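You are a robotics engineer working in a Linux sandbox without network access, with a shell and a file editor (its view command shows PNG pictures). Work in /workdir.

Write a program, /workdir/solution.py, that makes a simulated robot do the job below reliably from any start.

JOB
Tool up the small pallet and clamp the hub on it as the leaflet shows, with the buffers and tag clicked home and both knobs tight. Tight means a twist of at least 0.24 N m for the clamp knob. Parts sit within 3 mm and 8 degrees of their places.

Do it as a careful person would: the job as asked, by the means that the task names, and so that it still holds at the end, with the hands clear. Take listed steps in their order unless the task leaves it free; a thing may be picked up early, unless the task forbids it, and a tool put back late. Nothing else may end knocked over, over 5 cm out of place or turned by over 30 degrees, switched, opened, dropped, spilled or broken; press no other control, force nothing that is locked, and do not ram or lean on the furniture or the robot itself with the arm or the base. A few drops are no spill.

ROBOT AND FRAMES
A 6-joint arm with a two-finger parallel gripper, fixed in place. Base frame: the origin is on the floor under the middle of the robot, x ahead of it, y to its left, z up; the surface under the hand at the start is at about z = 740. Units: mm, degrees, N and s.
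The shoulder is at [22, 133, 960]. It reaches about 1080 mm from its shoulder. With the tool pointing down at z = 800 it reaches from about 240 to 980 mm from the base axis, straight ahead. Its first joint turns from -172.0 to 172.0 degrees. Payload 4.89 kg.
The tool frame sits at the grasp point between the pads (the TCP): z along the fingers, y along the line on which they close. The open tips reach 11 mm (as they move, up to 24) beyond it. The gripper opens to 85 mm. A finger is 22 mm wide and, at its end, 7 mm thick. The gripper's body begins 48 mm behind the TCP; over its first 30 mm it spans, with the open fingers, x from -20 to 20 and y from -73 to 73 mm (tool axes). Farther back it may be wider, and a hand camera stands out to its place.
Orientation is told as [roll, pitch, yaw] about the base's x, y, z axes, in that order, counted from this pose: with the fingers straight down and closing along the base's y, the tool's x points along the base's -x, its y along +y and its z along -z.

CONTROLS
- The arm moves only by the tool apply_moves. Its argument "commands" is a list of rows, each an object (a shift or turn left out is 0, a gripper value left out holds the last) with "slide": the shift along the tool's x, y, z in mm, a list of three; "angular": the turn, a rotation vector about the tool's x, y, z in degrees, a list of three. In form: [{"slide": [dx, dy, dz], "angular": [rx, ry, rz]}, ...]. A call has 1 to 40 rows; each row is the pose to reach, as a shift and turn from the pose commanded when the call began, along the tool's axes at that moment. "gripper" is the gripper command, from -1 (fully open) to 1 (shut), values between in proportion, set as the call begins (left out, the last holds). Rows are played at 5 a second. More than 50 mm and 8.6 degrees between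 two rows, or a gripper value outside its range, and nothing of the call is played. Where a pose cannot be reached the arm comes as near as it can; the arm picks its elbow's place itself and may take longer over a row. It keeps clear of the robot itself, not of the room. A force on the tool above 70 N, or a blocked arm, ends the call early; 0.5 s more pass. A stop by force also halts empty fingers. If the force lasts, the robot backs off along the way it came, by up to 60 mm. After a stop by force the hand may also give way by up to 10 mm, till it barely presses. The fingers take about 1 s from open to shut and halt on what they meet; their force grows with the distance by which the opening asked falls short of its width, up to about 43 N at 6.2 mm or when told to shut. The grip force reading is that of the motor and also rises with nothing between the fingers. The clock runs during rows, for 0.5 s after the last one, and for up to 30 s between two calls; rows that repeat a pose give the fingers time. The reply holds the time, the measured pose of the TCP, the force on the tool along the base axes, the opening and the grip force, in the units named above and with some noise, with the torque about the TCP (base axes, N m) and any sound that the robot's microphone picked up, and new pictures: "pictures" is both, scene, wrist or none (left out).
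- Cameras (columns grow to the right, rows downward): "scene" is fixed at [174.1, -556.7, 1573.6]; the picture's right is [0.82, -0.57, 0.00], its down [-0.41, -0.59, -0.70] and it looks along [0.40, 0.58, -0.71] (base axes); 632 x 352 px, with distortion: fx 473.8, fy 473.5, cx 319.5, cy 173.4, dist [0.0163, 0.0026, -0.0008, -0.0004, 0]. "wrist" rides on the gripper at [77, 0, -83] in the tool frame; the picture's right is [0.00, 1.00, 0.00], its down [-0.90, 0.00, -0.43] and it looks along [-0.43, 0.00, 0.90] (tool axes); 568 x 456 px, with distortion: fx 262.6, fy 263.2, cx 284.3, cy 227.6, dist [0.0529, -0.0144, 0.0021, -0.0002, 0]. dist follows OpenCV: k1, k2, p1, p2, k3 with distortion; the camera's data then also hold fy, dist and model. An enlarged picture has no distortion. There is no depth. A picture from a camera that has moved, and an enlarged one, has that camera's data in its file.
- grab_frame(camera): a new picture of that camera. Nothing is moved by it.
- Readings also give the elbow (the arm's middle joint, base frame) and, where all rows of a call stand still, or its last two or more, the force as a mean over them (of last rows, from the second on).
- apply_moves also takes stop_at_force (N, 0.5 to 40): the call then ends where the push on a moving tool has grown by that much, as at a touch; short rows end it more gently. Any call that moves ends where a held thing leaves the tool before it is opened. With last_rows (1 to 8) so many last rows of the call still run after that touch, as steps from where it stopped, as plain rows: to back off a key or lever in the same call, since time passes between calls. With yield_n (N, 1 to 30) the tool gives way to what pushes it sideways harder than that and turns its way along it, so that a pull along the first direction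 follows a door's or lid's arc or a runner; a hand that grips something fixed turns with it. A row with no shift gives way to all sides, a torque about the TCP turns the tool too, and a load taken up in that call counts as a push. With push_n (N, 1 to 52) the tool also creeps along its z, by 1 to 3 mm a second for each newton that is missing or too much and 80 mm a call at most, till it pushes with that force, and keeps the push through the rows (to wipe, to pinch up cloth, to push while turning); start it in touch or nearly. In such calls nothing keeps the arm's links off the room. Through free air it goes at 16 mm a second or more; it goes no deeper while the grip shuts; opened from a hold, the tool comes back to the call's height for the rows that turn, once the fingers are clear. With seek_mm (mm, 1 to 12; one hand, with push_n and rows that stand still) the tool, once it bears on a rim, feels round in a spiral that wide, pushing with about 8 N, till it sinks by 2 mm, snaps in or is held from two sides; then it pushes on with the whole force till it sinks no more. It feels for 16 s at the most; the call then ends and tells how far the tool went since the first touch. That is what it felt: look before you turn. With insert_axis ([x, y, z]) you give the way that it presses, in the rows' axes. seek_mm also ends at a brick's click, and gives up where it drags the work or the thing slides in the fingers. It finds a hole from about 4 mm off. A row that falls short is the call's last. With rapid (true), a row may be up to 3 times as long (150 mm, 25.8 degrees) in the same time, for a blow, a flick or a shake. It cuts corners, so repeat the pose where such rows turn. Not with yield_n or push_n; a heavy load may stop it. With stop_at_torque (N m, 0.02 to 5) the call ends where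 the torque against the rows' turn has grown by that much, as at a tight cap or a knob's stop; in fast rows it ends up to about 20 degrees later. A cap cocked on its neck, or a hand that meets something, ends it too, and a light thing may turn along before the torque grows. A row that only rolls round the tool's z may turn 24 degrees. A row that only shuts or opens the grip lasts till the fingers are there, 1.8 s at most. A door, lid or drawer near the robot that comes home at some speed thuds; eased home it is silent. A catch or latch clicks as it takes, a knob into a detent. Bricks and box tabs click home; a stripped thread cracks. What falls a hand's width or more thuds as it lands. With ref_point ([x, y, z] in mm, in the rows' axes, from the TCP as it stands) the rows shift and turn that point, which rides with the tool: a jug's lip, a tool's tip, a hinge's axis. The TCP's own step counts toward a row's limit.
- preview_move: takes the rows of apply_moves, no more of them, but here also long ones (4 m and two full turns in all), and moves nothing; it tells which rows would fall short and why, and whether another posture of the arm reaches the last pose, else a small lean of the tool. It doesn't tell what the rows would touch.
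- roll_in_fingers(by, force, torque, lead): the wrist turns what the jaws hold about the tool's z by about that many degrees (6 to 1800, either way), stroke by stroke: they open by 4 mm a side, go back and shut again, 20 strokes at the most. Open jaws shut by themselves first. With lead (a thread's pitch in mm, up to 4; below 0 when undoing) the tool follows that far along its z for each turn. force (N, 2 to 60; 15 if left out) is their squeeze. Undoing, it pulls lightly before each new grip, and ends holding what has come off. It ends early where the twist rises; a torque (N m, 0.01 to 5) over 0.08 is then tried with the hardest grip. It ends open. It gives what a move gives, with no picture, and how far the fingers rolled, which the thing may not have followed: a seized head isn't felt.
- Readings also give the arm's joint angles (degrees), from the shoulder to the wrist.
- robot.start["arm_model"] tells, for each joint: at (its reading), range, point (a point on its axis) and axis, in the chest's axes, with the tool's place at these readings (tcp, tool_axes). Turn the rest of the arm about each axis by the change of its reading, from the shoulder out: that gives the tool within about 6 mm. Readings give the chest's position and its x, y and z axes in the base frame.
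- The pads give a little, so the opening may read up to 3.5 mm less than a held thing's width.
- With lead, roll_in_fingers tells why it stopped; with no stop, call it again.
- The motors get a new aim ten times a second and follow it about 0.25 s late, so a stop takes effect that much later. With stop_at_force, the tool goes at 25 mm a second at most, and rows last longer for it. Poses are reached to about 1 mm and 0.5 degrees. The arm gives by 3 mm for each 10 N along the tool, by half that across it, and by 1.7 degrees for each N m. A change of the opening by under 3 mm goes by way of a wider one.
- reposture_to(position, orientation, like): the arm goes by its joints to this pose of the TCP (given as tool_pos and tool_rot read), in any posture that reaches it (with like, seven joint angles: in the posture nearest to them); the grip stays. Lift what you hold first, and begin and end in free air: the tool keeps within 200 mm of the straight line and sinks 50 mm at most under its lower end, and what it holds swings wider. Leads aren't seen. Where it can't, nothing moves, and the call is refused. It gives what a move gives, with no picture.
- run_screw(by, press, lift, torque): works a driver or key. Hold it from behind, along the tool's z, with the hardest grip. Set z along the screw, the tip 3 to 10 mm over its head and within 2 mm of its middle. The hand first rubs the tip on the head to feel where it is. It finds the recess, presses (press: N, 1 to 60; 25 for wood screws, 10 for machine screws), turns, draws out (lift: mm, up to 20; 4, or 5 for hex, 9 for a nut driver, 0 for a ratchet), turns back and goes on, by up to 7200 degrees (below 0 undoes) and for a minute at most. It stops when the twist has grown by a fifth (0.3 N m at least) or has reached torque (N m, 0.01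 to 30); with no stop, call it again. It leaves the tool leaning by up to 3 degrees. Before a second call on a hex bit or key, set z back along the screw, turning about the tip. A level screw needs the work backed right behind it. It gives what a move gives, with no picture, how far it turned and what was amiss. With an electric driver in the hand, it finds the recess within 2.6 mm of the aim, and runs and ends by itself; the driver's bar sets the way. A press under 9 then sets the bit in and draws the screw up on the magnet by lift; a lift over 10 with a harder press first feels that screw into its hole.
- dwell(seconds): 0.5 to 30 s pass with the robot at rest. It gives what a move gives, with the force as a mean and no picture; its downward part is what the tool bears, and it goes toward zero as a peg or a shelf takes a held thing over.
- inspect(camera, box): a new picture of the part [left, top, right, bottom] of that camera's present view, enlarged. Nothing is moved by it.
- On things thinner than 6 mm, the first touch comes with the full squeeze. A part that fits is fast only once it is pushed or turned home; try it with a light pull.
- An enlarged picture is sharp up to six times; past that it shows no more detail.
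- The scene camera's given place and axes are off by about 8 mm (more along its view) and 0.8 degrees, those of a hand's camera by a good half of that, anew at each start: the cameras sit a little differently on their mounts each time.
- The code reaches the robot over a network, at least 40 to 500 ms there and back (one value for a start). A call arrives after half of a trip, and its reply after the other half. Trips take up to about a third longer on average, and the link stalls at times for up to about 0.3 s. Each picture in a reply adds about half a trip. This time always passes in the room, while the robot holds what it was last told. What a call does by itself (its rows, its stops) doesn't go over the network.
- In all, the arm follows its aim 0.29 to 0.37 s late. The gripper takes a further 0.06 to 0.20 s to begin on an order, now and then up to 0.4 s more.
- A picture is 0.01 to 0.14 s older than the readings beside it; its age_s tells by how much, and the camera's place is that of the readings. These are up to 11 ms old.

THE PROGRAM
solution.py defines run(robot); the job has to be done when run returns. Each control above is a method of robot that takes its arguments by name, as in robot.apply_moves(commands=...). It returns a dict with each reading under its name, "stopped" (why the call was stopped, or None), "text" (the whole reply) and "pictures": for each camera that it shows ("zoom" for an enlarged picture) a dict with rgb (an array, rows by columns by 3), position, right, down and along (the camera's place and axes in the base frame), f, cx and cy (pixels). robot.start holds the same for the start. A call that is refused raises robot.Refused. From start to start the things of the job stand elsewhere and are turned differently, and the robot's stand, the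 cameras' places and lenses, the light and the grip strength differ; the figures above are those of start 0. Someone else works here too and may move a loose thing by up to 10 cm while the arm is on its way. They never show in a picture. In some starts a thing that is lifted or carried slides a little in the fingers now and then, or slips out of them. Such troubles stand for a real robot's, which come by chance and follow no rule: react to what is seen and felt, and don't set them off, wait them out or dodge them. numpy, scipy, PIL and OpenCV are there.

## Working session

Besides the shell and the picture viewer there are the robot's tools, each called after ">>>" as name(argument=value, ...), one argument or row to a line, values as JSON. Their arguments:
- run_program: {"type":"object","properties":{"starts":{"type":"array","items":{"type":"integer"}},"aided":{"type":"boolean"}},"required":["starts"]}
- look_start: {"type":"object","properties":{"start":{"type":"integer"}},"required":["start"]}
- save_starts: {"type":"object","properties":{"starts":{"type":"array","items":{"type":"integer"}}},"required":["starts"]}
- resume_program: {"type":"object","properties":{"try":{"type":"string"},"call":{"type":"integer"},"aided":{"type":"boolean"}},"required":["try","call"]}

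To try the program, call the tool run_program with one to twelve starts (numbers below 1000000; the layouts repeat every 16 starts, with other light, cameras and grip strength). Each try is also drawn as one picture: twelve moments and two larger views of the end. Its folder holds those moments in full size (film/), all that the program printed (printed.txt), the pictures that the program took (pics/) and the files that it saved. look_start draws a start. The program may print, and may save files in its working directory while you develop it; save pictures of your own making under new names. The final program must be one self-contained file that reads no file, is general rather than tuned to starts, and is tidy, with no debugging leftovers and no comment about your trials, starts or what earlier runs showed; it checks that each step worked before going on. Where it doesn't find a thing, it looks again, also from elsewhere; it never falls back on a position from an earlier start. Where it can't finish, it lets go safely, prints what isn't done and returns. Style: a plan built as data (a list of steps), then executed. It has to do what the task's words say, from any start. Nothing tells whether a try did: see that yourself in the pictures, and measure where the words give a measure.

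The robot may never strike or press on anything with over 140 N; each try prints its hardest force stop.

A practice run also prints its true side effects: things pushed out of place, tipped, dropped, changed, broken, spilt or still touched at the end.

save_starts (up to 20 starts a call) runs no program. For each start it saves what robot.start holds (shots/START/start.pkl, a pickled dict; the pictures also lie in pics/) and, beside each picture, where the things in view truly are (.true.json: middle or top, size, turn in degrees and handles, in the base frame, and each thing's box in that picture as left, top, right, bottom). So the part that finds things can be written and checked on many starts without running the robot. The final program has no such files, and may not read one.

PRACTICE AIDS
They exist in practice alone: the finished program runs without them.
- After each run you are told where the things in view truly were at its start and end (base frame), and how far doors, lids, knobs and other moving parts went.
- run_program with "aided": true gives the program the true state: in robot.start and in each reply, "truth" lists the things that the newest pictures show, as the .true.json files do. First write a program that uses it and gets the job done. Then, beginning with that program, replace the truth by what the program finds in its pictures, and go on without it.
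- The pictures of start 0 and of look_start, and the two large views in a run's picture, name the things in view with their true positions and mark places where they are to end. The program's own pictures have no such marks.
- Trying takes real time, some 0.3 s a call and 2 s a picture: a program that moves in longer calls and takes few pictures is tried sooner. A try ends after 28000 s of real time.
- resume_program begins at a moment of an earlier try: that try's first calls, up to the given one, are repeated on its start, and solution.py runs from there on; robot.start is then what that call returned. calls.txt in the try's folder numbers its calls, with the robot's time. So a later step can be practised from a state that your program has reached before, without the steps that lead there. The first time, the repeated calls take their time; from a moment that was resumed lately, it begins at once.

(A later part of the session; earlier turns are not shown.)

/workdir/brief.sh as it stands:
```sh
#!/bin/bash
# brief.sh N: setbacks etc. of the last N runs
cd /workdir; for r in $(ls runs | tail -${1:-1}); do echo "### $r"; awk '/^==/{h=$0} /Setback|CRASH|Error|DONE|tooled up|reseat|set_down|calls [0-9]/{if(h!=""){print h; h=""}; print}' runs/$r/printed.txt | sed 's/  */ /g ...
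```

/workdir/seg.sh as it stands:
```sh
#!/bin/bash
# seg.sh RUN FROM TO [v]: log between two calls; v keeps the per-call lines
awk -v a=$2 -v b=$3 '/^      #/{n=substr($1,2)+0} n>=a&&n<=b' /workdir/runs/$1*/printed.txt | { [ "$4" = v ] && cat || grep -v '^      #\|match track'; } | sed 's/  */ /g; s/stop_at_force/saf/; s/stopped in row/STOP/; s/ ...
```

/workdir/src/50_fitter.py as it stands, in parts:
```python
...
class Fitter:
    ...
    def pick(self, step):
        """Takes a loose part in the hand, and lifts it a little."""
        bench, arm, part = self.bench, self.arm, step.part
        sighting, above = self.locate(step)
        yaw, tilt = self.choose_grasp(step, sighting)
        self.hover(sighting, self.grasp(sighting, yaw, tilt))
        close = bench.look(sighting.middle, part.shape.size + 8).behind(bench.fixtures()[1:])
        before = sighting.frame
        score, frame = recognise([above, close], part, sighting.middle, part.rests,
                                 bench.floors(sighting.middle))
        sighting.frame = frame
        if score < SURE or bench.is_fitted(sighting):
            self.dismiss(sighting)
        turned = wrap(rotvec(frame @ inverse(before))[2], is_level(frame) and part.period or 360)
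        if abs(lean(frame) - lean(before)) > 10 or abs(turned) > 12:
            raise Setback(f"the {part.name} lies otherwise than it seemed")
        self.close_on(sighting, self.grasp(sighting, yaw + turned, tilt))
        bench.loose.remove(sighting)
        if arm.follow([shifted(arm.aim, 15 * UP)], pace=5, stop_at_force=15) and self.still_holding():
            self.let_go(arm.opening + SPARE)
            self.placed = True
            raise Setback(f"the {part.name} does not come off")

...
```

```bash
cd /workdir && ./brief.sh 5
```

```text
### 017_start11
== corner buffer (106, -68) call 79
Setback: a move ended early (stopped in row 20: the held thing left the tool; the commanded pose is now the measured one).
== corner buffer (-106, 68) call 149
 set_down [-4.72 0.33 3.83] ax[22. -0.2] yaw-169.1
== corner buffer (-106, 68) call 165
 set_down [-15.06 0.23 24.98] ax[52.6 0.1] yaw90.1
== corner buffer (-106, 68) call 181
Setback: the corner buffer lies otherwise than it seemed.
== centre pin (0, 0) call 256
Setback: a move ended early (stopped in row 10: the held thing left the tool; the commanded pose is now the measured one).
== centre pin (0, 0) call 267
Setback: the centre pin was not where it had been seen.
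== centre pin (0, 0) call 290
Setback: the centre pin was not where it had been seen.
== centre pin (0, 0) call 303
Setback: the place cannot be seen.
== centre pin (0, 0) call 305
Setback: no centre pin was in sight.
== centre pin (0, 0) call 345
 set_down [-21.17 0.31 28.11] ax[52.8 -0.1] yaw89.8
== centre pin (0, 0) call 361
Setback: the centre pin lies otherwise than it seemed.
== centre pin (0, 0) call 367
Setback: a move ended early (stopped in row 11: the held thing left the tool; the commanded pose is now the measured one).
== centre pin (0, 0) call 378
 set_down [-21.83 0.35 30.26] ax[52.7 -0.1] yaw89.8
== centre pin (0, 0) call 404
Setback: the centre pin lies otherwise than it seemed.
== heel post (-96, 0) call 503
Setback: a move ended early (stopped in row 16: the held thing left the tool; the commanded pose is now the measured one).
== flanged hub (0, 0) call 570
 set_down [-7.34 0.29 35.64] ax[21.6 -0.2] yaw61.9
== flanged hub (0, 0) call 586
Setback: the flanged hub lies otherwise than it seemed.
== flanged hub (0, 0) call 592
Setback: the flanged hub lies otherwise than it seemed.
== flanged hub (0, 0) call 598
Setback: the flanged hub lies otherwise than it seemed.
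== flanged hub (0, 0) call 604
Setback: the flanged hub lies otherwise than it seemed.
== flanged hub (0, 0) call 610
Setback: the flanged hub lies otherwise than it seemed.
== flanged hub (0, 0) call 616
Setback: the flanged hub lies otherwise than it seemed.
== flanged hub (0, 0) call 622
Setback: the flanged hub lies otherwise than it seemed.
== flanged hub (0, 0) call 628
Setback: the flanged hub lies otherwise than it seemed.
== flanged hub (0, 0) call 634
Setback: the flanged hub did not go into its place.
== flanged hub (0, 0) call 684
Setback: the flanged hub did not go into its place.
== flanged hub (0, 0) call 724
 set_down [ 2.03 0.31 39.14] ax[-6.4 -0. ] yaw-150.1
== flanged hub (0, 0) call 730
Setback: the flanged hub was not where it had been seen.
== strap clamp (-71, 0) call 766
Setback: the strap clamp did not go into its place.
== strap clamp (-71, 0) call 816
Setback: the strap clamp did not go into its place.
== strap clamp (-71, 0) call 856
 set_down [ 1.98 0.57 27.58] ax[-1. 0.1] yaw-179.8
== strap clamp (71, 0) call 888
 set_down [ 1.64 0.27 26.06] ax[-0.1 -0. ] yaw-180.0
Setback: the strap clamp slipped out of the fingers.
== clamp knob (64, 0) call 1026
The pallet is tooled up, and the hub is clamped.
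 calls 1030 pics 311 cpu 507 real 2047
### 017_start4
== corner buffer (-106, -68) call 52
Setback: a move ended early (stopped in row 12: the held thing left the tool; the commanded pose is now the measured one).
== corner buffer (106, 68) call 121
Setback: the fingers did not close on the corner buffer.
== corner buffer (106, 68) call 131
Setback: the corner buffer was not where it had been seen.
== corner buffer (106, 68) call 144
 set_down [-14.07 -0.12 24.88] ax[52.6 0. ] yaw90.0
== corner buffer (106, 68) call 161
Setback: the corner buffer lies otherwise than it seemed.
== corner buffer (-106, 68) call 190
 set_down [-15.72 -0.13 24.78] ax[52.6 -0. ] yaw90.0
== corner buffer (-106, 68) call 206
Setback: the corner buffer lies otherwise than it seemed.
== clamp knob (-64, 0) call 1233
 calls 1284 pics 209 cpu 142 real 2862
### 017_start5
== flanged hub (0, 0) call 330
Setback: no flanged hub was in sight.
== flanged hub (0, 0) call 370
Setback: the flanged hub lies otherwise than it seemed.
== flanged hub (0, 0) call 377
Setback: the flanged hub lies otherwise than it seemed.
== flanged hub (0, 0) call 383
Setback: the flanged hub lies otherwise than it seemed.
== flanged hub (0, 0) call 389
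Setback: the flanged hub lies otherwise than it seemed.
== flanged hub (0, 0) call 395
 set_down [-14.17 0.14 34.22] ax[34.7 0.1] yaw0.2
== flanged hub (0, 0) call 412
Setback: the flanged hub lies otherwise than it seemed.
== strap clamp (-71, 0) call 441
Setback: the strap clamp did not go into its place.
== strap clamp (-71, 0) call 491
Setback: the strap clamp did not go into its place.
== strap clamp (-71, 0) call 531
 set_down [ 0.4 0.16 26.61] ax[ 0. -0.3] yaw-179.9
== strap clamp (71, 0) call 590
Setback: the strap clamp did not go into its place.
== clamp knob (64, 0) call 752
The pallet is tooled up, and the hub is clamped.
 calls 756 pics 210 cpu 150 real 1538
### 017_start8
== strap clamp (71, 0) call 420
Setback: the strap clamp did not go into its place.
== strap clamp (71, 0) call 470
Setback: the strap clamp did not go into its place.
== strap clamp (71, 0) call 510
 set_down [ 0.48 0.56 26.54] ax[-0. 0.1] yaw179.9
== clamp knob (64, 0) call 686
The pallet is tooled up, and the hub is clamped.
 calls 690 pics 167 cpu 96 real 1385
### 017_start9
== corner buffer (-106, 68) call 122
Setback: a move ended early (the pose was not reached).
== centre pin (0, 0) call 194
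 set_down [-13.21 -0.46 39.66] ax[30.6 -0.1] yaw54.7
== centre pin (0, 0) call 210
Setback: the centre pin lies otherwise than it seemed.
== flanged hub (0, 0) call 359
 set_down [-6.69 -0.61 36.63] ax[21.5 0.2] yaw10.9
== strap clamp (-71, 0) call 398
Setback: the strap clamp did not go into its place.
== strap clamp (-71, 0) call 449
Setback: the strap clamp did not go into its place.
== strap clamp (-71, 0) call 489
 set_down [ 0.86 -0.5 26.94] ax[-0.7 -0.5] yaw179.9
== strap clamp (71, 0) call 520
 set_down [-5.37 -0.52 28.88] ax[25.3 0.1] yaw179.8
== clamp knob (-64, 0) call 1266
 calls 1317 pics 203 cpu 116 real 2748
```

```bash
cd /workdir && grep -n '^== clamp' runs/017_start4/printed.txt | cut -c1-60 | head -8;  awk '/== clamp knob/{k=1} k' runs/017_start4/printed.txt | grep -v 'pic\|match\|pallet\|grasp' | sed 's/  */ /g; s/stop_at_force/saf/' | cut -c1-230 | awk '/apply 2 {}/{n++; if(n%6!=1) next} {print}' | head -90
```

```text
898:== clamp knob (-64, 0) call 531 t961.6 cpu122
944:== clamp knob (64, 0) call 557 t1174.7 cpu126
990:== clamp knob (-64, 0) call 583 t1386.9 cpu129
1047:== clamp knob (-64, 0) call 633 t1460.3 cpu130
1104:== clamp knob (-64, 0) call 683 t1532.2 cpu131
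1161:== clamp knob (-64, 0) call 733 t1603.7 cpu131
1218:== clamp knob (-64, 0) call 783 t1673.3 cpu132
1275:== clamp knob (-64, 0) call 833 t1744.0 cpu133
== clamp knob (-64, 0) call 531 t961.6 cpu122
 #532 t963.2 apply 1 {'gripper': -1.0} [566.1, 202.2, 894.7] [0.0, -0.5, -80.3] F [0.5, -1.3, -0.9] Mz 0.01 o 85.1 
 #533 t967.3 apply 16 {} [825.8, 245.0, 863.4] [-0.2, 0.0, -0.6] F [-0.6, 0.2, -1.2] Mz -0.03 o 85.1 
 #535 t969.2 apply 1 {'gripper': -0.06} [825.7, 245.1, 863.5] [-0.2, 0.0, -0.6] F [0.5, 0.0, 0.3] Mz -0.02 o 44.8 
 #536 t971.5 apply 7 {} [765.0, 246.8, 828.2] [0.2, -0.3, -0.7] F [-0.6, -0.1, -0.1] Mz -0.03 o 44.8 
 #538 t976.4 apply 12 {'saf': 8} [765.9, 247.4, 778.5] [0.2, -0.3, -0.7] F [0.2, 0.3, -0.6] Mz 0.03 o 44.8 
 #539 t977.8 apply 1 {'gripper': 1.0} [765.2, 246.6, 778.5] [0.2, -0.3, -0.7] F [0.1, -0.1, 0.3] Mz -0.02 o 32.9 
 inhand 0 [-0.38 -0.14 37.39] ax[-0.2 0.2] yaw-180.0 exp [-0.3 -0.06 37.28] ax[-0.3 0.2] yaw180.0
 #541 t979.8 apply 5 {'saf': 15} [765.4, 246.8, 793.0] [0.2, -0.3, -0.7] F [-0.7, 0.5, -0.5] Mz 0.0 o 32.9 
 #542 t984.3 apply 18 {} [534.4, 382.7, 930.5] [0.2, -0.4, 100.2] F [0.6, 0.0, -0.2] Mz 0.0 o 32.9 
 #544 t986.9 apply 7 {} [546.4, 313.0, 873.1] [0.0, -0.1, 100.2] F [0.0, 0.4, -0.3] Mz 0.02 o 32.9 
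 inhand 0 [-0.51 -0.15 37.71] ax[-0.5 0.2] yaw-179.9 exp [-0.38 -0.14 37.39] ax[-0.2 0.2] yaw-180.0
 #547 t989.8 apply 6 {'saf': 6} [545.9, 314.2, 850.5] [0.0, -0.1, 100.2] F [0.7, 0.0, -0.9] Mz 0.01 o 32.9 
 #548 t990.8 apply 1 {'saf': 10} [546.0, 314.1, 846.2] [0.0, -0.1, 100.2] F [-0.5, -0.7, -1.2] Mz 0.01 o 32.9 
 #549 t992.8 apply 14 {'saf': 6} [546.0, 314.1, 841.3] [0.1, -0.1, 100.2] F [-0.7, -0.6, 0.6] Mz 0.01 o 32.9 stopped in row 7: the force on the tool changed by as much as was asked; the commanded pose now lies on the ro 
 lower left 6.82 xy [0.37 0.12] []
 #550 t1064.4 roll_ 0 {'by': 1800, 'force': 25, 'lead': 1.25, 'torque': 0.3} [545.6, 314.3, 839.0] [-0.2, 0.2, -129.0] F [-0.1, 0.2, -0.1] Mz -0.03 o 50.7 {'fingers rolled': 1130.0, 'strokes': 7}
 #551 t1131.0 roll_ 0 {'by': 1800, 'force': 25, 'lead': 1.25, 'torque': 0.3} [545.7, 315.0, 838.0] [0.9, 0.5, -128.5] F [0.3, 0.5, -0.2] Mz -0.02 o 50.7 {'fingers rolled': 900.0, 'strokes': 6}
 #552 t1167.6 roll_ 0 {'by': 1800, 'force': 25, 'lead': 1.25, 'torque': 0.3} [545.7, 314.7, 837.9] [-0.6, -0.6, 39.2] F [0.4, 0.4, -0.1] Mz -0.02 o 49.1 the twist at the wrist rose to the torque asked for {'fingers rolled': 181.0,
 #553 t1168.8 apply 1 {'gripper': 0.04} [545.7, 314.7, 837.9] [-0.6, -0.6, 39.2] F [-0.7, 0.4, 0.4] Mz 0.0 o 41.2 
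 #554 t1171.2 apply 8 {} [545.6, 314.4, 883.2] [-0.6, -0.6, 39.2] F [-0.1, -0.2, 0.1] Mz -0.05 o 41.2 
 #555 t1173.0 apply 5 {} [528.1, 302.4, 915.3] [-0.6, -0.6, 39.2] F [-0.3, -0.6, 0.9] Mz -0.01 o 41.2 
 #556 t1174.7 apply 1 {'gripper': -1.0} [528.1, 302.5, 915.3] [-0.6, -0.6, 39.2] F [-0.3, -0.7, -0.1] Mz -0.02 o 85.2 
 examine [0. 0. 0.] 0.7
== clamp knob (64, 0) call 557 t1174.7 cpu126
 #558 t1176.6 apply 1 {'gripper': -1.0} [528.1, 302.5, 915.3] [-0.6, -0.6, 39.2] F [-0.2, 0.8, 0.1] Mz 0.01 o 85.2 
 #559 t1180.5 apply 15 {} [840.6, 132.7, 862.6] [0.1, 0.2, -9.4] F [0.5, 0.7, -0.2] Mz 0.05 o 85.2 
 #561 t1182.4 apply 1 {'gripper': -0.06} [840.7, 132.8, 862.8] [0.1, 0.2, -9.3] F [-0.6, 0.3, -0.1] Mz 0.0 o 45.2 
 #562 t1184.6 apply 7 {} [781.7, 140.5, 829.2] [0.1, 0.1, -9.8] F [-1.2, -0.7, -0.2] Mz -0.01 o 45.2 
 #564 t1189.5 apply 12 {'saf': 8} [779.6, 141.7, 777.6] [0.1, 0.1, -9.8] F [0.1, 0.3, -0.3] Mz 0.04 o 45.2 
 #565 t1190.9 apply 1 {'gripper': 1.0} [779.6, 141.7, 777.8] [0.1, 0.1, -9.8] F [-0.8, -0.5, -0.4] Mz -0.01 o 33.0 
 inhand 0 [-2.1 -0.09 36.83] ax[0.3 0.1] yaw149.9 exp [-1.34 -0.03 36.94] ax[0.1 0.1] yaw150.0
 #567 t1193.0 apply 5 {'saf': 15} [780.2, 141.0, 792.8] [0.1, 0.1, -9.8] F [0.3, 0.1, -0.8] Mz -0.03 o 33.0 
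 #568 t1196.6 apply 14 {} [579.8, 119.8, 929.2] [0.2, 0.4, -79.8] F [-0.2, -0.1, -0.1] Mz 0.0 o 33.0 
 #570 t1199.2 apply 7 {} [567.2, 189.8, 873.6] [0.2, 0.2, -79.8] F [0.1, -0.5, -0.6] Mz -0.03 o 33.0 
 inhand 0 [-1.91 -0.11 36.79] ax[-0.1 0.1] yaw149.9 exp [-2.1 -0.09 36.83] ax[0.3 0.1] yaw149.9
 #573 t1202.0 apply 6 {'saf': 6} [567.9, 190.4, 849.7] [0.1, 0.2, -79.8] F [-0.1, 0.0, -0.4] Mz -0.02 o 33.0 
 #574 t1203.0 apply 1 {'saf': 10} [567.8, 190.5, 845.7] [0.1, 0.2, -79.8] F [0.1, -0.2, 0.2] Mz -0.01 o 33.0 
 #575 t1205.0 apply 14 {'saf': 6} [567.4, 190.4, 840.1] [0.1, 0.2, -79.8] F [-0.2, 0.7, 0.0] Mz -0.03 o 33.0 stopped in row 7: the force on the tool changed by as much as was asked; the commanded pose now lies on the ro 
 lower left 6.09 xy [-0.15 0.02] []
 #576 t1273.7 roll_ 0 {'by': 1800, 'force': 25, 'lead': 1.25, 'torque': 0.3} [567.9, 188.5, 836.9] [-0.3, 0.1, -149.7] F [-0.3, -0.4, 0.1] Mz -0.03 o 50.4 {'fingers rolled': 970.0, 'strokes': 6}
 #577 t1340.9 roll_ 0 {'by': 1800, 'force': 25, 'lead': 1.25, 'torque': 0.3} [567.7, 188.7, 835.6] [0.9, -0.1, -149.1] F [0.7, 1.2, 0.8] Mz 0.02 o 50.4 {'fingers rolled': 900.0, 'strokes': 6}
 #578 t1379.7 roll_ 0 {'by': 1800, 'force': 25, 'lead': 1.25, 'torque': 0.3} [568.0, 188.3, 835.0] [-0.3, -0.7, -58.6] F [-0.5, 0.6, 0.6] Mz -0.01 o 49.3 the twist at the wrist rose to the torque asked for {'fingers rolled': 302.0
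 #579 t1381.1 apply 1 {'gripper': 0.04} [568.0, 188.3, 835.0] [-0.3, -0.7, -58.6] F [-0.6, -0.6, -0.1] Mz 0.07 o 41.3 
 #580 t1383.5 apply 8 {} [568.0, 189.9, 879.5] [-0.2, -0.7, -58.6] F [0.3, -0.5, 0.1] Mz -0.01 o 41.3 
 #581 t1385.3 apply 5 {} [557.2, 205.7, 915.1] [-0.2, -0.8, -58.6] F [0.2, -0.3, -0.4] Mz -0.01 o 41.3 
 #582 t1386.9 apply 1 {'gripper': -1.0} [557.4, 205.5, 915.2] [-0.2, -0.7, -58.6] F [-0.2, 0.8, -0.5] Mz 0.0 o 84.7 
 examine [0. 0. 0.] 0.7
== clamp knob (-64, 0) call 583 t1386.9 cpu129
 #584 t1390.3 apply 9 {} [535.5, 332.6, 914.7] [-0.3, -0.8, -58.6] F [0.5, 0.4, -0.4] Mz 0.0 o 84.7 
 #585 t1391.3 apply 1 {'gripper': -1.0} [535.5, 332.6, 914.8] [-0.2, -0.7, -58.6] F [0.1, -1.1, 0.6] Mz -0.02 o 84.7 
 examine [0. 0. 0.] 0.68
 #587 t1393.7 apply 1 {'gripper': -0.06} [535.6, 332.6, 914.8] [-0.2, -0.7, -58.6] F [0.2, -0.1, -1.0] Mz -0.04 o 44.8 
 #588 t1398.9 apply 22 {} [544.9, 314.0, 883.5] [0.1, -0.1, 70.1] F [0.4, -0.9, -0.1] Mz 0.03 o 44.8 
 #589 t1402.0 apply 11 {'saf': 8} [545.1, 313.9, 833.6] [0.2, -0.1, 70.0] F [0.7, -0.6, -0.1] Mz -0.03 o 44.8 
 #590 t1403.4 apply 1 {'gripper': 1.0} [545.3, 313.7, 833.5] [0.2, -0.1, 70.0] F [1.3, -0.4, 1.6] Mz 0.06 o 32.8 
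 inhand 0 [ 0.02 -0.18 36.84] ax[-0.2 0.2] yaw-29.6 exp [-0.22 -0.06 36.48] ax[-0.1 0.2] yaw-30.0
 #592 t1404.8 apply 2 {} [545.2, 313.9, 833.4] [-0.1, 0.0, 67.8] F [-1.0, 0.7, 0.2] Mz 0.29 o 32.8 
 #598 t1412.2 apply 2 {} [545.1, 313.9, 833.9] [-0.2, 0.0, 49.5] F [1.9, 1.2, 0.1] Mz 0.13 o 34.0 
 #604 t1420.3 apply 2 {} [544.4, 313.9, 834.7] [-0.3, 0.0, 31.8] F [0.8, 1.5, -0.2] Mz 0.24 o 32.9 
 #610 t1428.5 apply 2 {} [544.4, 314.1, 834.2] [0.2, 0.2, 13.3] F [-1.0, 2.6, 0.6] Mz 0.16 o 33.6 
 #616 t1435.7 apply 2 {} [544.7, 314.5, 833.8] [0.0, 0.2, -4.3] F [-2.4, 2.3, 0.3] Mz 0.13 o 33.5 
 #622 t1443.9 apply 2 {} [544.9, 314.8, 834.6] [-0.2, -0.1, -22.7] F [-0.1, 4.9, -0.8] Mz 0.14 o 33.2 
 #628 t1451.1 apply 2 {} [545.6, 314.3, 835.2] [0.2, 0.1, -40.3] F [-0.5, 4.3, -0.3] Mz 0.16 o 33.9 
 #632 t1457.9 apply 1 {'gripper': -0.06} [544.9, 315.2, 833.8] [0.1, 0.0, -49.6] F [0.0, -0.1, -0.3] Mz 0.01 o 44.9 
 #633 t1460.3 apply 8 {} [545.2, 313.7, 879.0] [0.1, 0.0, -49.6] F [-0.4, 0.8, -0.1] Mz 0.02 o 44.9 
== clamp knob (-64, 0) call 633 t1460.3 cpu130
 #634 t1462.2 apply 5 {} [532.6, 329.3, 914.5] [0.1, 0.0, -49.6] F [0.9, 0.7, 0.0] Mz 0.0 o 44.9 
 #635 t1463.8 apply 1 {'gripper': -1.0} [532.6, 329.3, 914.6] [0.1, 0.0, -49.6] F [0.0, 0.1, -1.3] Mz -0.01 o 84.8 
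 examine [0. 0. 0.] 0.69
 #637 t1466.2 apply 1 {'gripper': -0.06} [532.6, 329.3, 914.6] [0.1, 0.0, -49.6] F [0.2, 0.6, 0.6] Mz -0.01 o 44.6 
 #638 t1471.9 apply 24 {} [545.2, 314.9, 884.2] [0.1, 0.1, 94.2] F [-0.2, -0.1, 0.0] Mz 0.01 o 44.6 
 #639 t1475.1 apply 12 {'saf': 8} [544.2, 314.4, 833.1] [0.1, 0.1, 94.1] F [1.0, -0.3, -0.5] Mz -0.02 o 44.6 
 #640 t1477.2 apply 1 {'gripper': 1.0} [545.7, 314.7, 833.4] [-0.1, 0.1, 94.1] F [3.4, 0.5, 0.6] Mz -0.03 o 32.7 
 inhand 0 [ 0.88 -0.09 36.95] ax[-0. -0.1] yaw-29.9 exp [ 0.57 0.03 36.58] ax[ 0.1 -0.1] yaw-30.0
 #644 t1481.0 apply 2 {} [545.7, 314.4, 833.3] [-0.2, -0.1, 85.7] F [3.0, 0.7, 0.3] Mz 0.34 o 33.4 
 #650 t1488.3 apply 2 {} [545.2, 313.4, 833.5] [-0.2, -0.2, 67.3] F [3.5, 0.5, 0.7] Mz 0.09 o 33.1 
 #656 t1496.4 apply 2 {} [544.6, 313.4, 833.5] [-0.3, 0.2, 49.4] F [-0.4, -0.1, -0.9] Mz 0.18 o 34.2 
 #662 t1504.6 apply 2 {} [544.7, 313.9, 834.0] [0.0, -0.1, 31.7] F [-0.3, -1.2, 2.7] Mz 0.29 o 32.7 
 #668 t1511.8 apply 2 {} [544.8, 314.2, 833.8] [0.2, 0.0, 13.5] F [-2.4, 1.7, 2.0] Mz 0.19 o 34.0 
 #674 t1519.0 apply 2 {} [544.6, 314.3, 833.4] [-0.1, 0.1, -4.3] F [-0.1, -0.4, 2.4] Mz 0.38 o 33.1 
 #680 t1526.3 apply 2 {} [544.4, 314.7, 833.2] [0.0, 0.1, -22.8] F [0.4, 5.3, -1.0] Mz 0.13 o 33.5 
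 #682 t1529.8 apply 1 {'gripper': -0.06} [544.7, 314.6, 833.3] [0.3, 0.0, -25.8] F [0.1, 0.7, -0.3] Mz 0.02 o 45.7 
 #683 t1532.2 apply 8 {} [544.2, 314.4, 879.0] [0.0, 0.1, -26.1] F [-0.1, 0.4, -0.6] Mz -0.03 o 45.7 
== clamp knob (-64, 0) call 683 t1532.2 cpu131
 #684 t1534.0 apply 5 {} [527.4, 321.6, 914.6] [0.0, 0.1, -26.1] F [-0.9, 0.1, 0.5] Mz 0.03 o 45.7 
 #685 t1535.6 apply 1 {'gripper': -1.0} [527.5, 321.6, 914.6] [0.0, 0.1, -26.1] F [-0.3, 0.2, -0.5] Mz 0.02 o 85.2 
 examine [0. 0. 0.] 0.7
 #687 t1538.2 apply 1 {'gripper': -0.06} [527.5, 321.6, 914.6] [0.0, 0.1, -26.1] F [0.4, 0.1, 0.2] Mz -0.01 o 45.3 
 #688 t1543.0 apply 20 {} [545.8, 313.8, 883.2] [0.0, 0.5, 87.5] F [-0.3, -0.1, 0.4] Mz 0.01 o 45.3 
```

```bash
cd /workdir && sed -n '590,593p' runs/017_start4/calls.txt | cut -c1-250; cat > dev/twist.py <<'E'
import re,sys,glob
for r in sys.argv[2:]:
    seq=[];n=0
    for l in open(glob.glob(f'/workdir/runs/{r}/printed.txt')[0]):
        m=re.search(r'apply \d {} .*Mz (\S+) o (\S+)',l)
        if m and 32<float(m[2])<35.5: seq.append((float(m[1]),float(m[2])))
        elif l.startswith('      #') and seq:
            if len(seq)>3 and n<int(sys.argv[1]):
                print(r,len(seq),'M',' '.join('%2.0f'%(100*a) for a,b in seq)); print(' '*len(r),'   o',' '.join('%2.0f'%(10*(b-32)) for a,b in seq)); n+=1
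            seq=[]
E
python3 dev/twist.py 3 017_start4 017_start9 017_start5 017_start8 017_start11 016_start7 016_start3; cat dev/x_torque.py | head -30
```

```text
590 1403.4 s apply_moves
591 1403.5 s inspect
592 1404.8 s apply_moves
593 1406.0 s apply_moves
017_start4 40 M 29 29 19 21 23 19 13 12  4 -11 20 29 24 23 30 23 24 20 16  6 16 36 24 37 13 21 21  6 10  7 14 31 40 33 22 23 16 24 15 10
              o  8 11 17 17 20 20 20 13 13 14  8  9  9 17 18 18 18 18 16 12  9  9 13 15 15 18 18 18 17 17 12  9 13 19 19 19 19 19 16 16
017_start4 40 M 40 37 34 25 26 22 18 19  9 15 41 38 34 27 18 24 22 13  8  8 29 50 40 36 32 27 19 17 15  3 28 34 38 32 31 28 23 19 13 14
              o 11 11 14 18 18 18 18 15 11 11  8 10 15 15 22 22 22 17 17 12  7 10 10 16 20 20 20 20 15 12  9  9 11 19 19 20 20 20 15 15
017_start4 40 M 45 36 36 32 28 15 16 16 10 25 43 39 32 31 24 23 23 16  8 20 31 34 30 12 25 19 10 15 18  5 38 45 31 33 30 28 18 19 13 10
              o 13 16 16 21 21 21 16 16 11  5  5 12 16 19 19 19 19 14 12 12  7 14 14 14 19 19 19 17 17 14  8 13 15 15 21 21 21 16 16 14
017_start9 40 M 49 44 33 34 30 25 24 13  6 26 39 42 39 35 33 16 19 16 13  4 29 48 45 43 30 31 25 18 15  9 25 36 47 36 33 32 28 21 19 11
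              o 14 14 16 24 24 24 24 18 12 10 10 13 16 16 21 21 21 17 17 12  7 12 12 16 20 20 20 20 16 12  8  8 12 16 16 20 20 20 15 15
017_start9 40 M 38 41 33 28 26 11 11 -3 10 25 49 44 39 32 24 23 21 12  3 27 45 43 34 35 29 21 19 12 -5 21 40 41 38 34 30 16 19 21  3 13
              o 12 16 16 20 20 20 17 17 12  6 14 14 16 21 21 21 15 15 11  6 11 11 15 20 20 20 20 16 12  9  9 11 15 15 18 18 18 16 16 14
017_start9 40 M 36 43 36 22 33 29 18 11 14 10 29 36 29 31 33 30 20 17 13  4 27 39 46 40 31 25 20 16 14  3 15 18 46 41 33 30 22 21 18  4
              o  8 14 15 15 21 21 21 16 16 12  7 13 14 14 19 19 19 12 12 12  9 11 11 15 22 22 22 22 17 15 15  8 12 16 16 18 18 18 16 12
017_start5 4 M 50 65 71 65
              o 10 12 12 13
017_start5 11 M 30 39 32 29 33 32 40 45 42 48 62
              o  7  7  7  7  7  7  7 12 12 12 12
017_start8 27 M 42 46 41 36 30 29 22 23 20 12 23 39 33 37 44 39 37 26 27 20  9 30 41 50 42 42 36
              o 11  7 15 15 22 22 22 22 17 12 12  7 14 17 17 19 19 19 16 16  8  8  8 10 16 16 19
017_start8 30 M 44 44 28 35 28 41 19 22 31 23 20 18 19 40 35 48 33 40 41 36 15 21  8  2 30 48 43 44 42 39
              o  9  9 12 12 18 18 21 21 21 21 16 16 10  9 12 12 15 15 20 20 20 17 17 13  9  9 12 17 17 19
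017_start11 5 M 43 49 56 51 42
               o  9 10 10 17 17
017_start11 6 M 38 42 50 41 55 44
               o  6  6  6  6 11 11
016_start7 39 M 43 57 29 30 24 23 14 19 10  4 -8 34 40 32 42 33 38 14 20 14  4  8 24 37 48 43 35 38 35 29 23 23 15 32 49 50 47 37 41
              o  8 13 13 14 14 20 20 20 16 16 14 10 10 10 17 17 22 22 22 17 17 13  9  9 11 18 18 21 21 21 15 15 10  7  7 10 16 16 19
016_start7 19 M 42 40 38 41 32 40 29 43 30 33 24 24 17 12 34 42 59 52 46
              o  9 13 13 13 13 13 16 16 22 22 22 16 16 12  9  9 11 11 18
016_start3 6 M 41 44 55 37 46 59
              o  5 11 11 11 11 11
016_start3 6 M 39 41 40 34 45 43
              o  5  5  5  5  5 14
def _run(robot):
    f,i=_load(_STATE,robot); b=f.bench; arm=f.arm; b.held=None
    arm.call('dwell',seconds=0.5); arm.forget_aim()
    for st,sgn in ((PLAN[-1],1),(PLAN[-2],-1)):
        b.assembly=[x for x in b.assembly if x[0] is not KNOB.shape]
        seen=f.examine(st); s=Sighting(KNOB,b.pallet@pose(st.place[:3,3],seen[:3,:3]),1)
        yaw=wrap(heading(s.frame[:3,0]),30); tool=f.grasp(s,yaw,0)
        arm.grip(50); b.travel(shifted(tool,50*UP)); arm.go([tool],pace=5); arm.grip(0)
        out=[]
        for k in range(40):
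            arm.call('apply_moves',commands=[{'angular':[0,0,sgn*1.0]}]*3)
            r=arm.reply; out.append((round(r['tool_rot'][2]-yaw,1),r['moment'][2]))
            if abs(r['moment'][2])>0.8 or r.get('heard'): break
        print('RAMP',sgn,[(float(a),b_) for a,b_ in out],arm.sounds)
        arm.forget_aim(); f.let_go(50)
```

```bash
cd /workdir && W=130 ./seg.sh 017_start8 426 545 v | grep -v 'match\|pic\|saf.: 1[05]\|gripper' | sed 's/apply //; s/Mz.* o / o /; s/ t[0-9.]* / /' | head -90
```

```text
 #427 12 {'saf': 8} [608.9, -17.6, 767.3] [0.1, 0.2, 0.8] F [-0.4, 0.7, 0.5]  o 35.6 
 inhand 0 [ 0.48 0.56 26.54] ax[-0. 0.1] yaw179.9 exp [ 0.18 -0.01 26.35] ax[0.1 0.1] yaw-180.0
 #431 19 {} [659.7, 289.2, 931.1] [0.2, -0.2, 90.9] F [-0.6, 0.2, -0.5]  o 24.1 
 pallet [662.6 148.5 740.8] lean0.0 yaw91.4
 #433 8 {} [661.3, 220.3, 862.8] [0.2, -0.1, 91.3] F [0.2, 0.3, -1.2]  o 24.1 
 pallet [662.4 148.6 740.6] lean0.0 yaw91.4
 inhand 0 [ 0.44 0.63 26.54] ax[0.1 0.1] yaw179.8 exp [ 0.48 0.56 26.54] ax[-0. 0.1] yaw179.9
 #436 6 {'saf': 6} [660.5, 219.8, 838.9] [0.1, -0.1, 91.3] F [0.1, -0.6, -0.7]  o 24.1 
 #438 24 {'saf': 6} [661.8, 220.3, 832.6] [0.2, 0.0, 91.3] F [-0.4, -0.2, 0.1]  o 24.1 STOP 6
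 lower left 21.43 xy [0.56 0.33] []
 #441 24 {'saf': 6} [660.5, 219.5, 821.4] [0.2, 0.0, 91.3] F [-0.2, 1.0, 1.3]  o 24.1 STOP 16
 lower left 10.23 xy [-0.76 0.43] []
 #444 15 {'saf': 6} [660.7, 219.0, 821.6] [0.2, 0.0, 91.3] F [-0.1, -0.4, 0.7]  o 24.1 STOP 6
 lower left 10.43 xy [ 0.34 -0.05] []
 #447 15 {'saf': 6} [660.8, 220.2, 821.5] [0.4, 0.0, 91.2] F [-0.6, 0.5, -0.7]  o 24.1 STOP 7
 lower left 10.33 xy [-0.44 0.23] []
 #450 15 {'saf': 6} [661.5, 219.4, 821.6] [0.3, -0.1, 91.5] F [-5.4, 0.2, 0.0]  o 24.1 STOP 6
 lower left 10.43 xy [-0.66 0.31] []
 #453 15 {'saf': 6} [661.3, 218.6, 821.8] [-0.2, -0.2, 91.6] F [-1.6, 2.2, 0.2]  o 24.1 STOP 7
 lower left 10.63 xy [1. 0.54] []
 #456 16 {'saf': 6} [661.5, 218.8, 821.6] [0.1, 0.1, 91.1] F [-0.1, 0.4, 0.2]  o 24.1 STOP 9
 lower left 10.43 xy [ 1.25 -1.24] []
 #459 15 {'saf': 6} [661.5, 219.8, 821.7] [0.2, 0.0, 91.6] F [-0.5, -0.5, -0.7]  o 24.1 STOP 7
 lower left 10.53 xy [-0.73 -0.29] []
 #462 15 {'saf': 6} [661.4, 218.8, 821.7] [0.2, 0.0, 91.6] F [-0.1, 0.6, -0.3]  o 24.1 STOP 7
 lower left 10.53 xy [-0.88 0.69] []
 #465 15 {'saf': 6} [661.7, 218.7, 822.6] [0.2, -0.5, 91.1] F [-0.9, 2.4, -3.6]  o 24.1 STOP 5
 lower left 11.43 xy [0.39 1.83] []
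 #468 16 {'saf': 6} [661.2, 218.8, 821.7] [-0.4, 0.3, 91.2] F [-0.2, -0.4, 0.0]  o 24.1 STOP 8
 lower left 10.53 xy [-0.01 -2.47] []
Setback: the strap clamp did not go into its place.
== strap clamp (71, 0) call 470 cpu82
 #471 8 {} [659.9, 289.5, 931.1] [0.1, 0.1, 91.6] F [0.7, 0.6, -0.6]  o 24.1 
 pallet [662.9 148.2 740.5] lean0.0 yaw91.2
 #473 8 {} [662.5, 218.3, 862.6] [0.1, 0.1, 91.6] F [-0.2, 0.2, -1.6]  o 24.1 
 pallet [662.8 148.3 740.5] lean0.0 yaw91.2
 inhand 0 [ 0.4 0.63 26.56] ax[0.2 0.1] yaw179.8 exp [ 0.48 0.56 26.54] ax[-0. 0.1] yaw179.9
 #476 6 {'saf': 6} [662.7, 219.8, 839.1] [0.1, 0.1, 91.6] F [0.9, -0.6, -1.4]  o 24.1 
 #478 24 {'saf': 6} [661.7, 220.1, 821.7] [0.1, 0.1, 91.6] F [-0.7, -0.8, 0.6]  o 24.1 STOP 16
 lower left 10.63 xy [-0.17 0.3 ] []
 #481 15 {'saf': 6} [661.4, 219.6, 821.8] [-0.1, -0.1, 91.0] F [-0.2, 1.0, 0.5]  o 24.1 STOP 7
 lower left 10.73 xy [-0.49 0.7 ] []
 #484 15 {'saf': 6} [661.5, 219.6, 821.9] [-0.1, -0.1, 91.0] F [0.3, 1.1, 0.7]  o 24.1 STOP 7
 lower left 10.83 xy [ 0.53 -0.18] []
 #487 15 {'saf': 6} [661.5, 220.9, 821.7] [0.3, 0.2, 91.5] F [-0.3, -1.0, 0.1]  o 24.1 STOP 7
 lower left 10.63 xy [-0.35 0.2 ] []
 #490 15 {'saf': 6} [661.7, 219.9, 821.7] [0.4, -0.1, 90.9] F [-6.1, 0.8, 1.0]  o 24.1 STOP 6
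 lower left 10.63 xy [-1.07 0.08] []
 #493 15 {'saf': 6} [661.4, 218.8, 821.8] [-0.6, 0.2, 91.2] F [-0.4, 0.4, 0.5]  o 24.1 STOP 8
 lower left 10.73 xy [0.5 0.01] []
 #496 15 {'saf': 6} [661.7, 220.6, 821.7] [0.0, -0.2, 91.2] F [0.1, -0.2, -0.2]  o 24.1 STOP 7
 lower left 10.63 xy [ 0.84 -0.17] []
 #499 15 {'saf': 6} [661.9, 220.5, 821.8] [0.4, -0.2, 91.1] F [-4.9, 0.9, 1.2]  o 24.1 STOP 6
 lower left 10.73 xy [-0.94 -0.31] []
 #502 15 {'saf': 6} [663.0, 218.5, 821.6] [0.0, 0.1, 90.9] F [-4.8, 0.4, 0.5]  o 24.1 STOP 7
 lower left 10.53 xy [ 0.12 -0.33] []
 #505 15 {'saf': 6} [662.8, 218.6, 821.8] [-0.3, -0.1, 91.4] F [-1.3, 0.1, 0.6]  o 24.1 STOP 7
 lower left 10.73 xy [0.88 1. ] []
 #508 15 {'saf': 6} [662.6, 220.6, 821.7] [-0.3, -0.1, 91.5] F [0.4, -1.1, 0.6]  o 24.1 STOP 7
 lower left 10.63 xy [ 0.77 -1.4 ] []
Setback: the strap clamp did not go into its place.
== strap clamp (71, 0) call 510 cpu83
 set_down [ 0.48 0.56 26.54] ax[-0. 0.1] yaw179.9
 #511 14 {} [515.6, 326.3, 795.2] [0.4, 0.0, 19.9] F [0.2, 0.3, -2.0]  o 24.1 
 inhand 0 [ 0.23 0.6 26.95] ax[0.3 0.1] yaw179.8 exp [ 0.48 0.56 26.54] ax[-0. 0.1] yaw179.9
 #513 6 {'saf': 4} [515.1, 323.7, 771.1] [-0.1, -0.2, 19.9] F [0.4, -0.5, -1.8]  o 24.1 
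 #514 25 {'saf': 2.5} [516.3, 324.5, 767.5] [-0.1, -0.1, 19.9] F [-0.2, -0.2, -0.3]  o 24.1 STOP 11
 #516 8 {} [515.8, 324.2, 812.5] [-0.1, -0.1, 19.9] F [0.0, 0.0, 0.1]  o 36.7 
== strap clamp (71, 0) call 516 cpu84
 grasp [20.01 0. ] r 560
 #518 7 {} [572.5, 346.0, 856.6] [-0.1, 0.0, 19.9] F [1.1, 0.1, 0.1]  o 85.0 
 grasp [20.01 0. ] r 560
 #521 7 {} [515.8, 325.0, 817.6] [-0.1, -0.1, 19.9] F [-0.5, -0.7, 0.4]  o 36.3 
 #523 12 {'saf': 8} [515.6, 324.9, 766.7] [-0.1, 0.0, 20.4] F [0.8, -0.1, 0.0]  o 36.3 
 inhand 0 [ 0.2 0.59 26.08] ax[-0.2 -0. ] yaw179.8 exp [-0.1 0. 25.87] ax[-0.1 -0. ] yaw180.0
 #527 14 {} [659.2, 288.4, 931.6] [-0.3, -0.3, 90.9] F [-0.1, 0.1, -1.2]  o 23.8 
 pallet [664.1 148.4 740.4] lean0.0 yaw90.9
 #529 8 {} [663.0, 220.7, 861.2] [-0.3, -0.2, 90.9] F [-0.3, 0.5, -1.2]  o 23.8 
 pallet [664.1 148.4 740.6] lean0.0 yaw90.9
 inhand 0 [ 0.1 0.66 26.16] ax[-0. 0.] yaw179.7 exp [ 0.2 0.59 26.08] ax[-0.2 -0. ] yaw179.8
 #532 6 {'saf': 6} [663.9, 220.3, 839.1] [-0.4, -0.3, 90.9] F [-0.4, 0.4, -1.4]  o 23.8 
 #534 24 {'saf': 6} [663.2, 219.3, 831.2] [-0.2, -0.2, 90.9] F [-0.7, -0.2, -0.9]  o 23.8 STOP 6
 lower left 20.56 xy [-0.11 -0.13] []
 #537 23 {'saf': 6} [663.0, 218.3, 830.8] [-0.1, -0.2, 90.9] F [-0.4, 0.8, -0.8]  o 23.8 STOP 6
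 lower left 20.16 xy [-0.33 -0.23] []
 #540 23 {'saf': 6} [662.3, 219.4, 810.0] [0.0, -0.3, 90.8] F [-1.0, 0.2, 0.5]  o 23.8 STOP 23
 lower left -0.64 xy [-0.11 -0.02] []
 #542 8 {} [662.1, 219.4, 854.2] [0.0, -0.3, 90.8] F [-0.1, 0.4, 0.2]  o 31.7 
 #543 5 {} [663.7, 198.6, 895.6] [0.0, -0.3, 90.8] F [0.5, -0.2, -0.5]  o 31.7 
 pallet [663.9 148.3 740.9] lean0.0 yaw91.0
```

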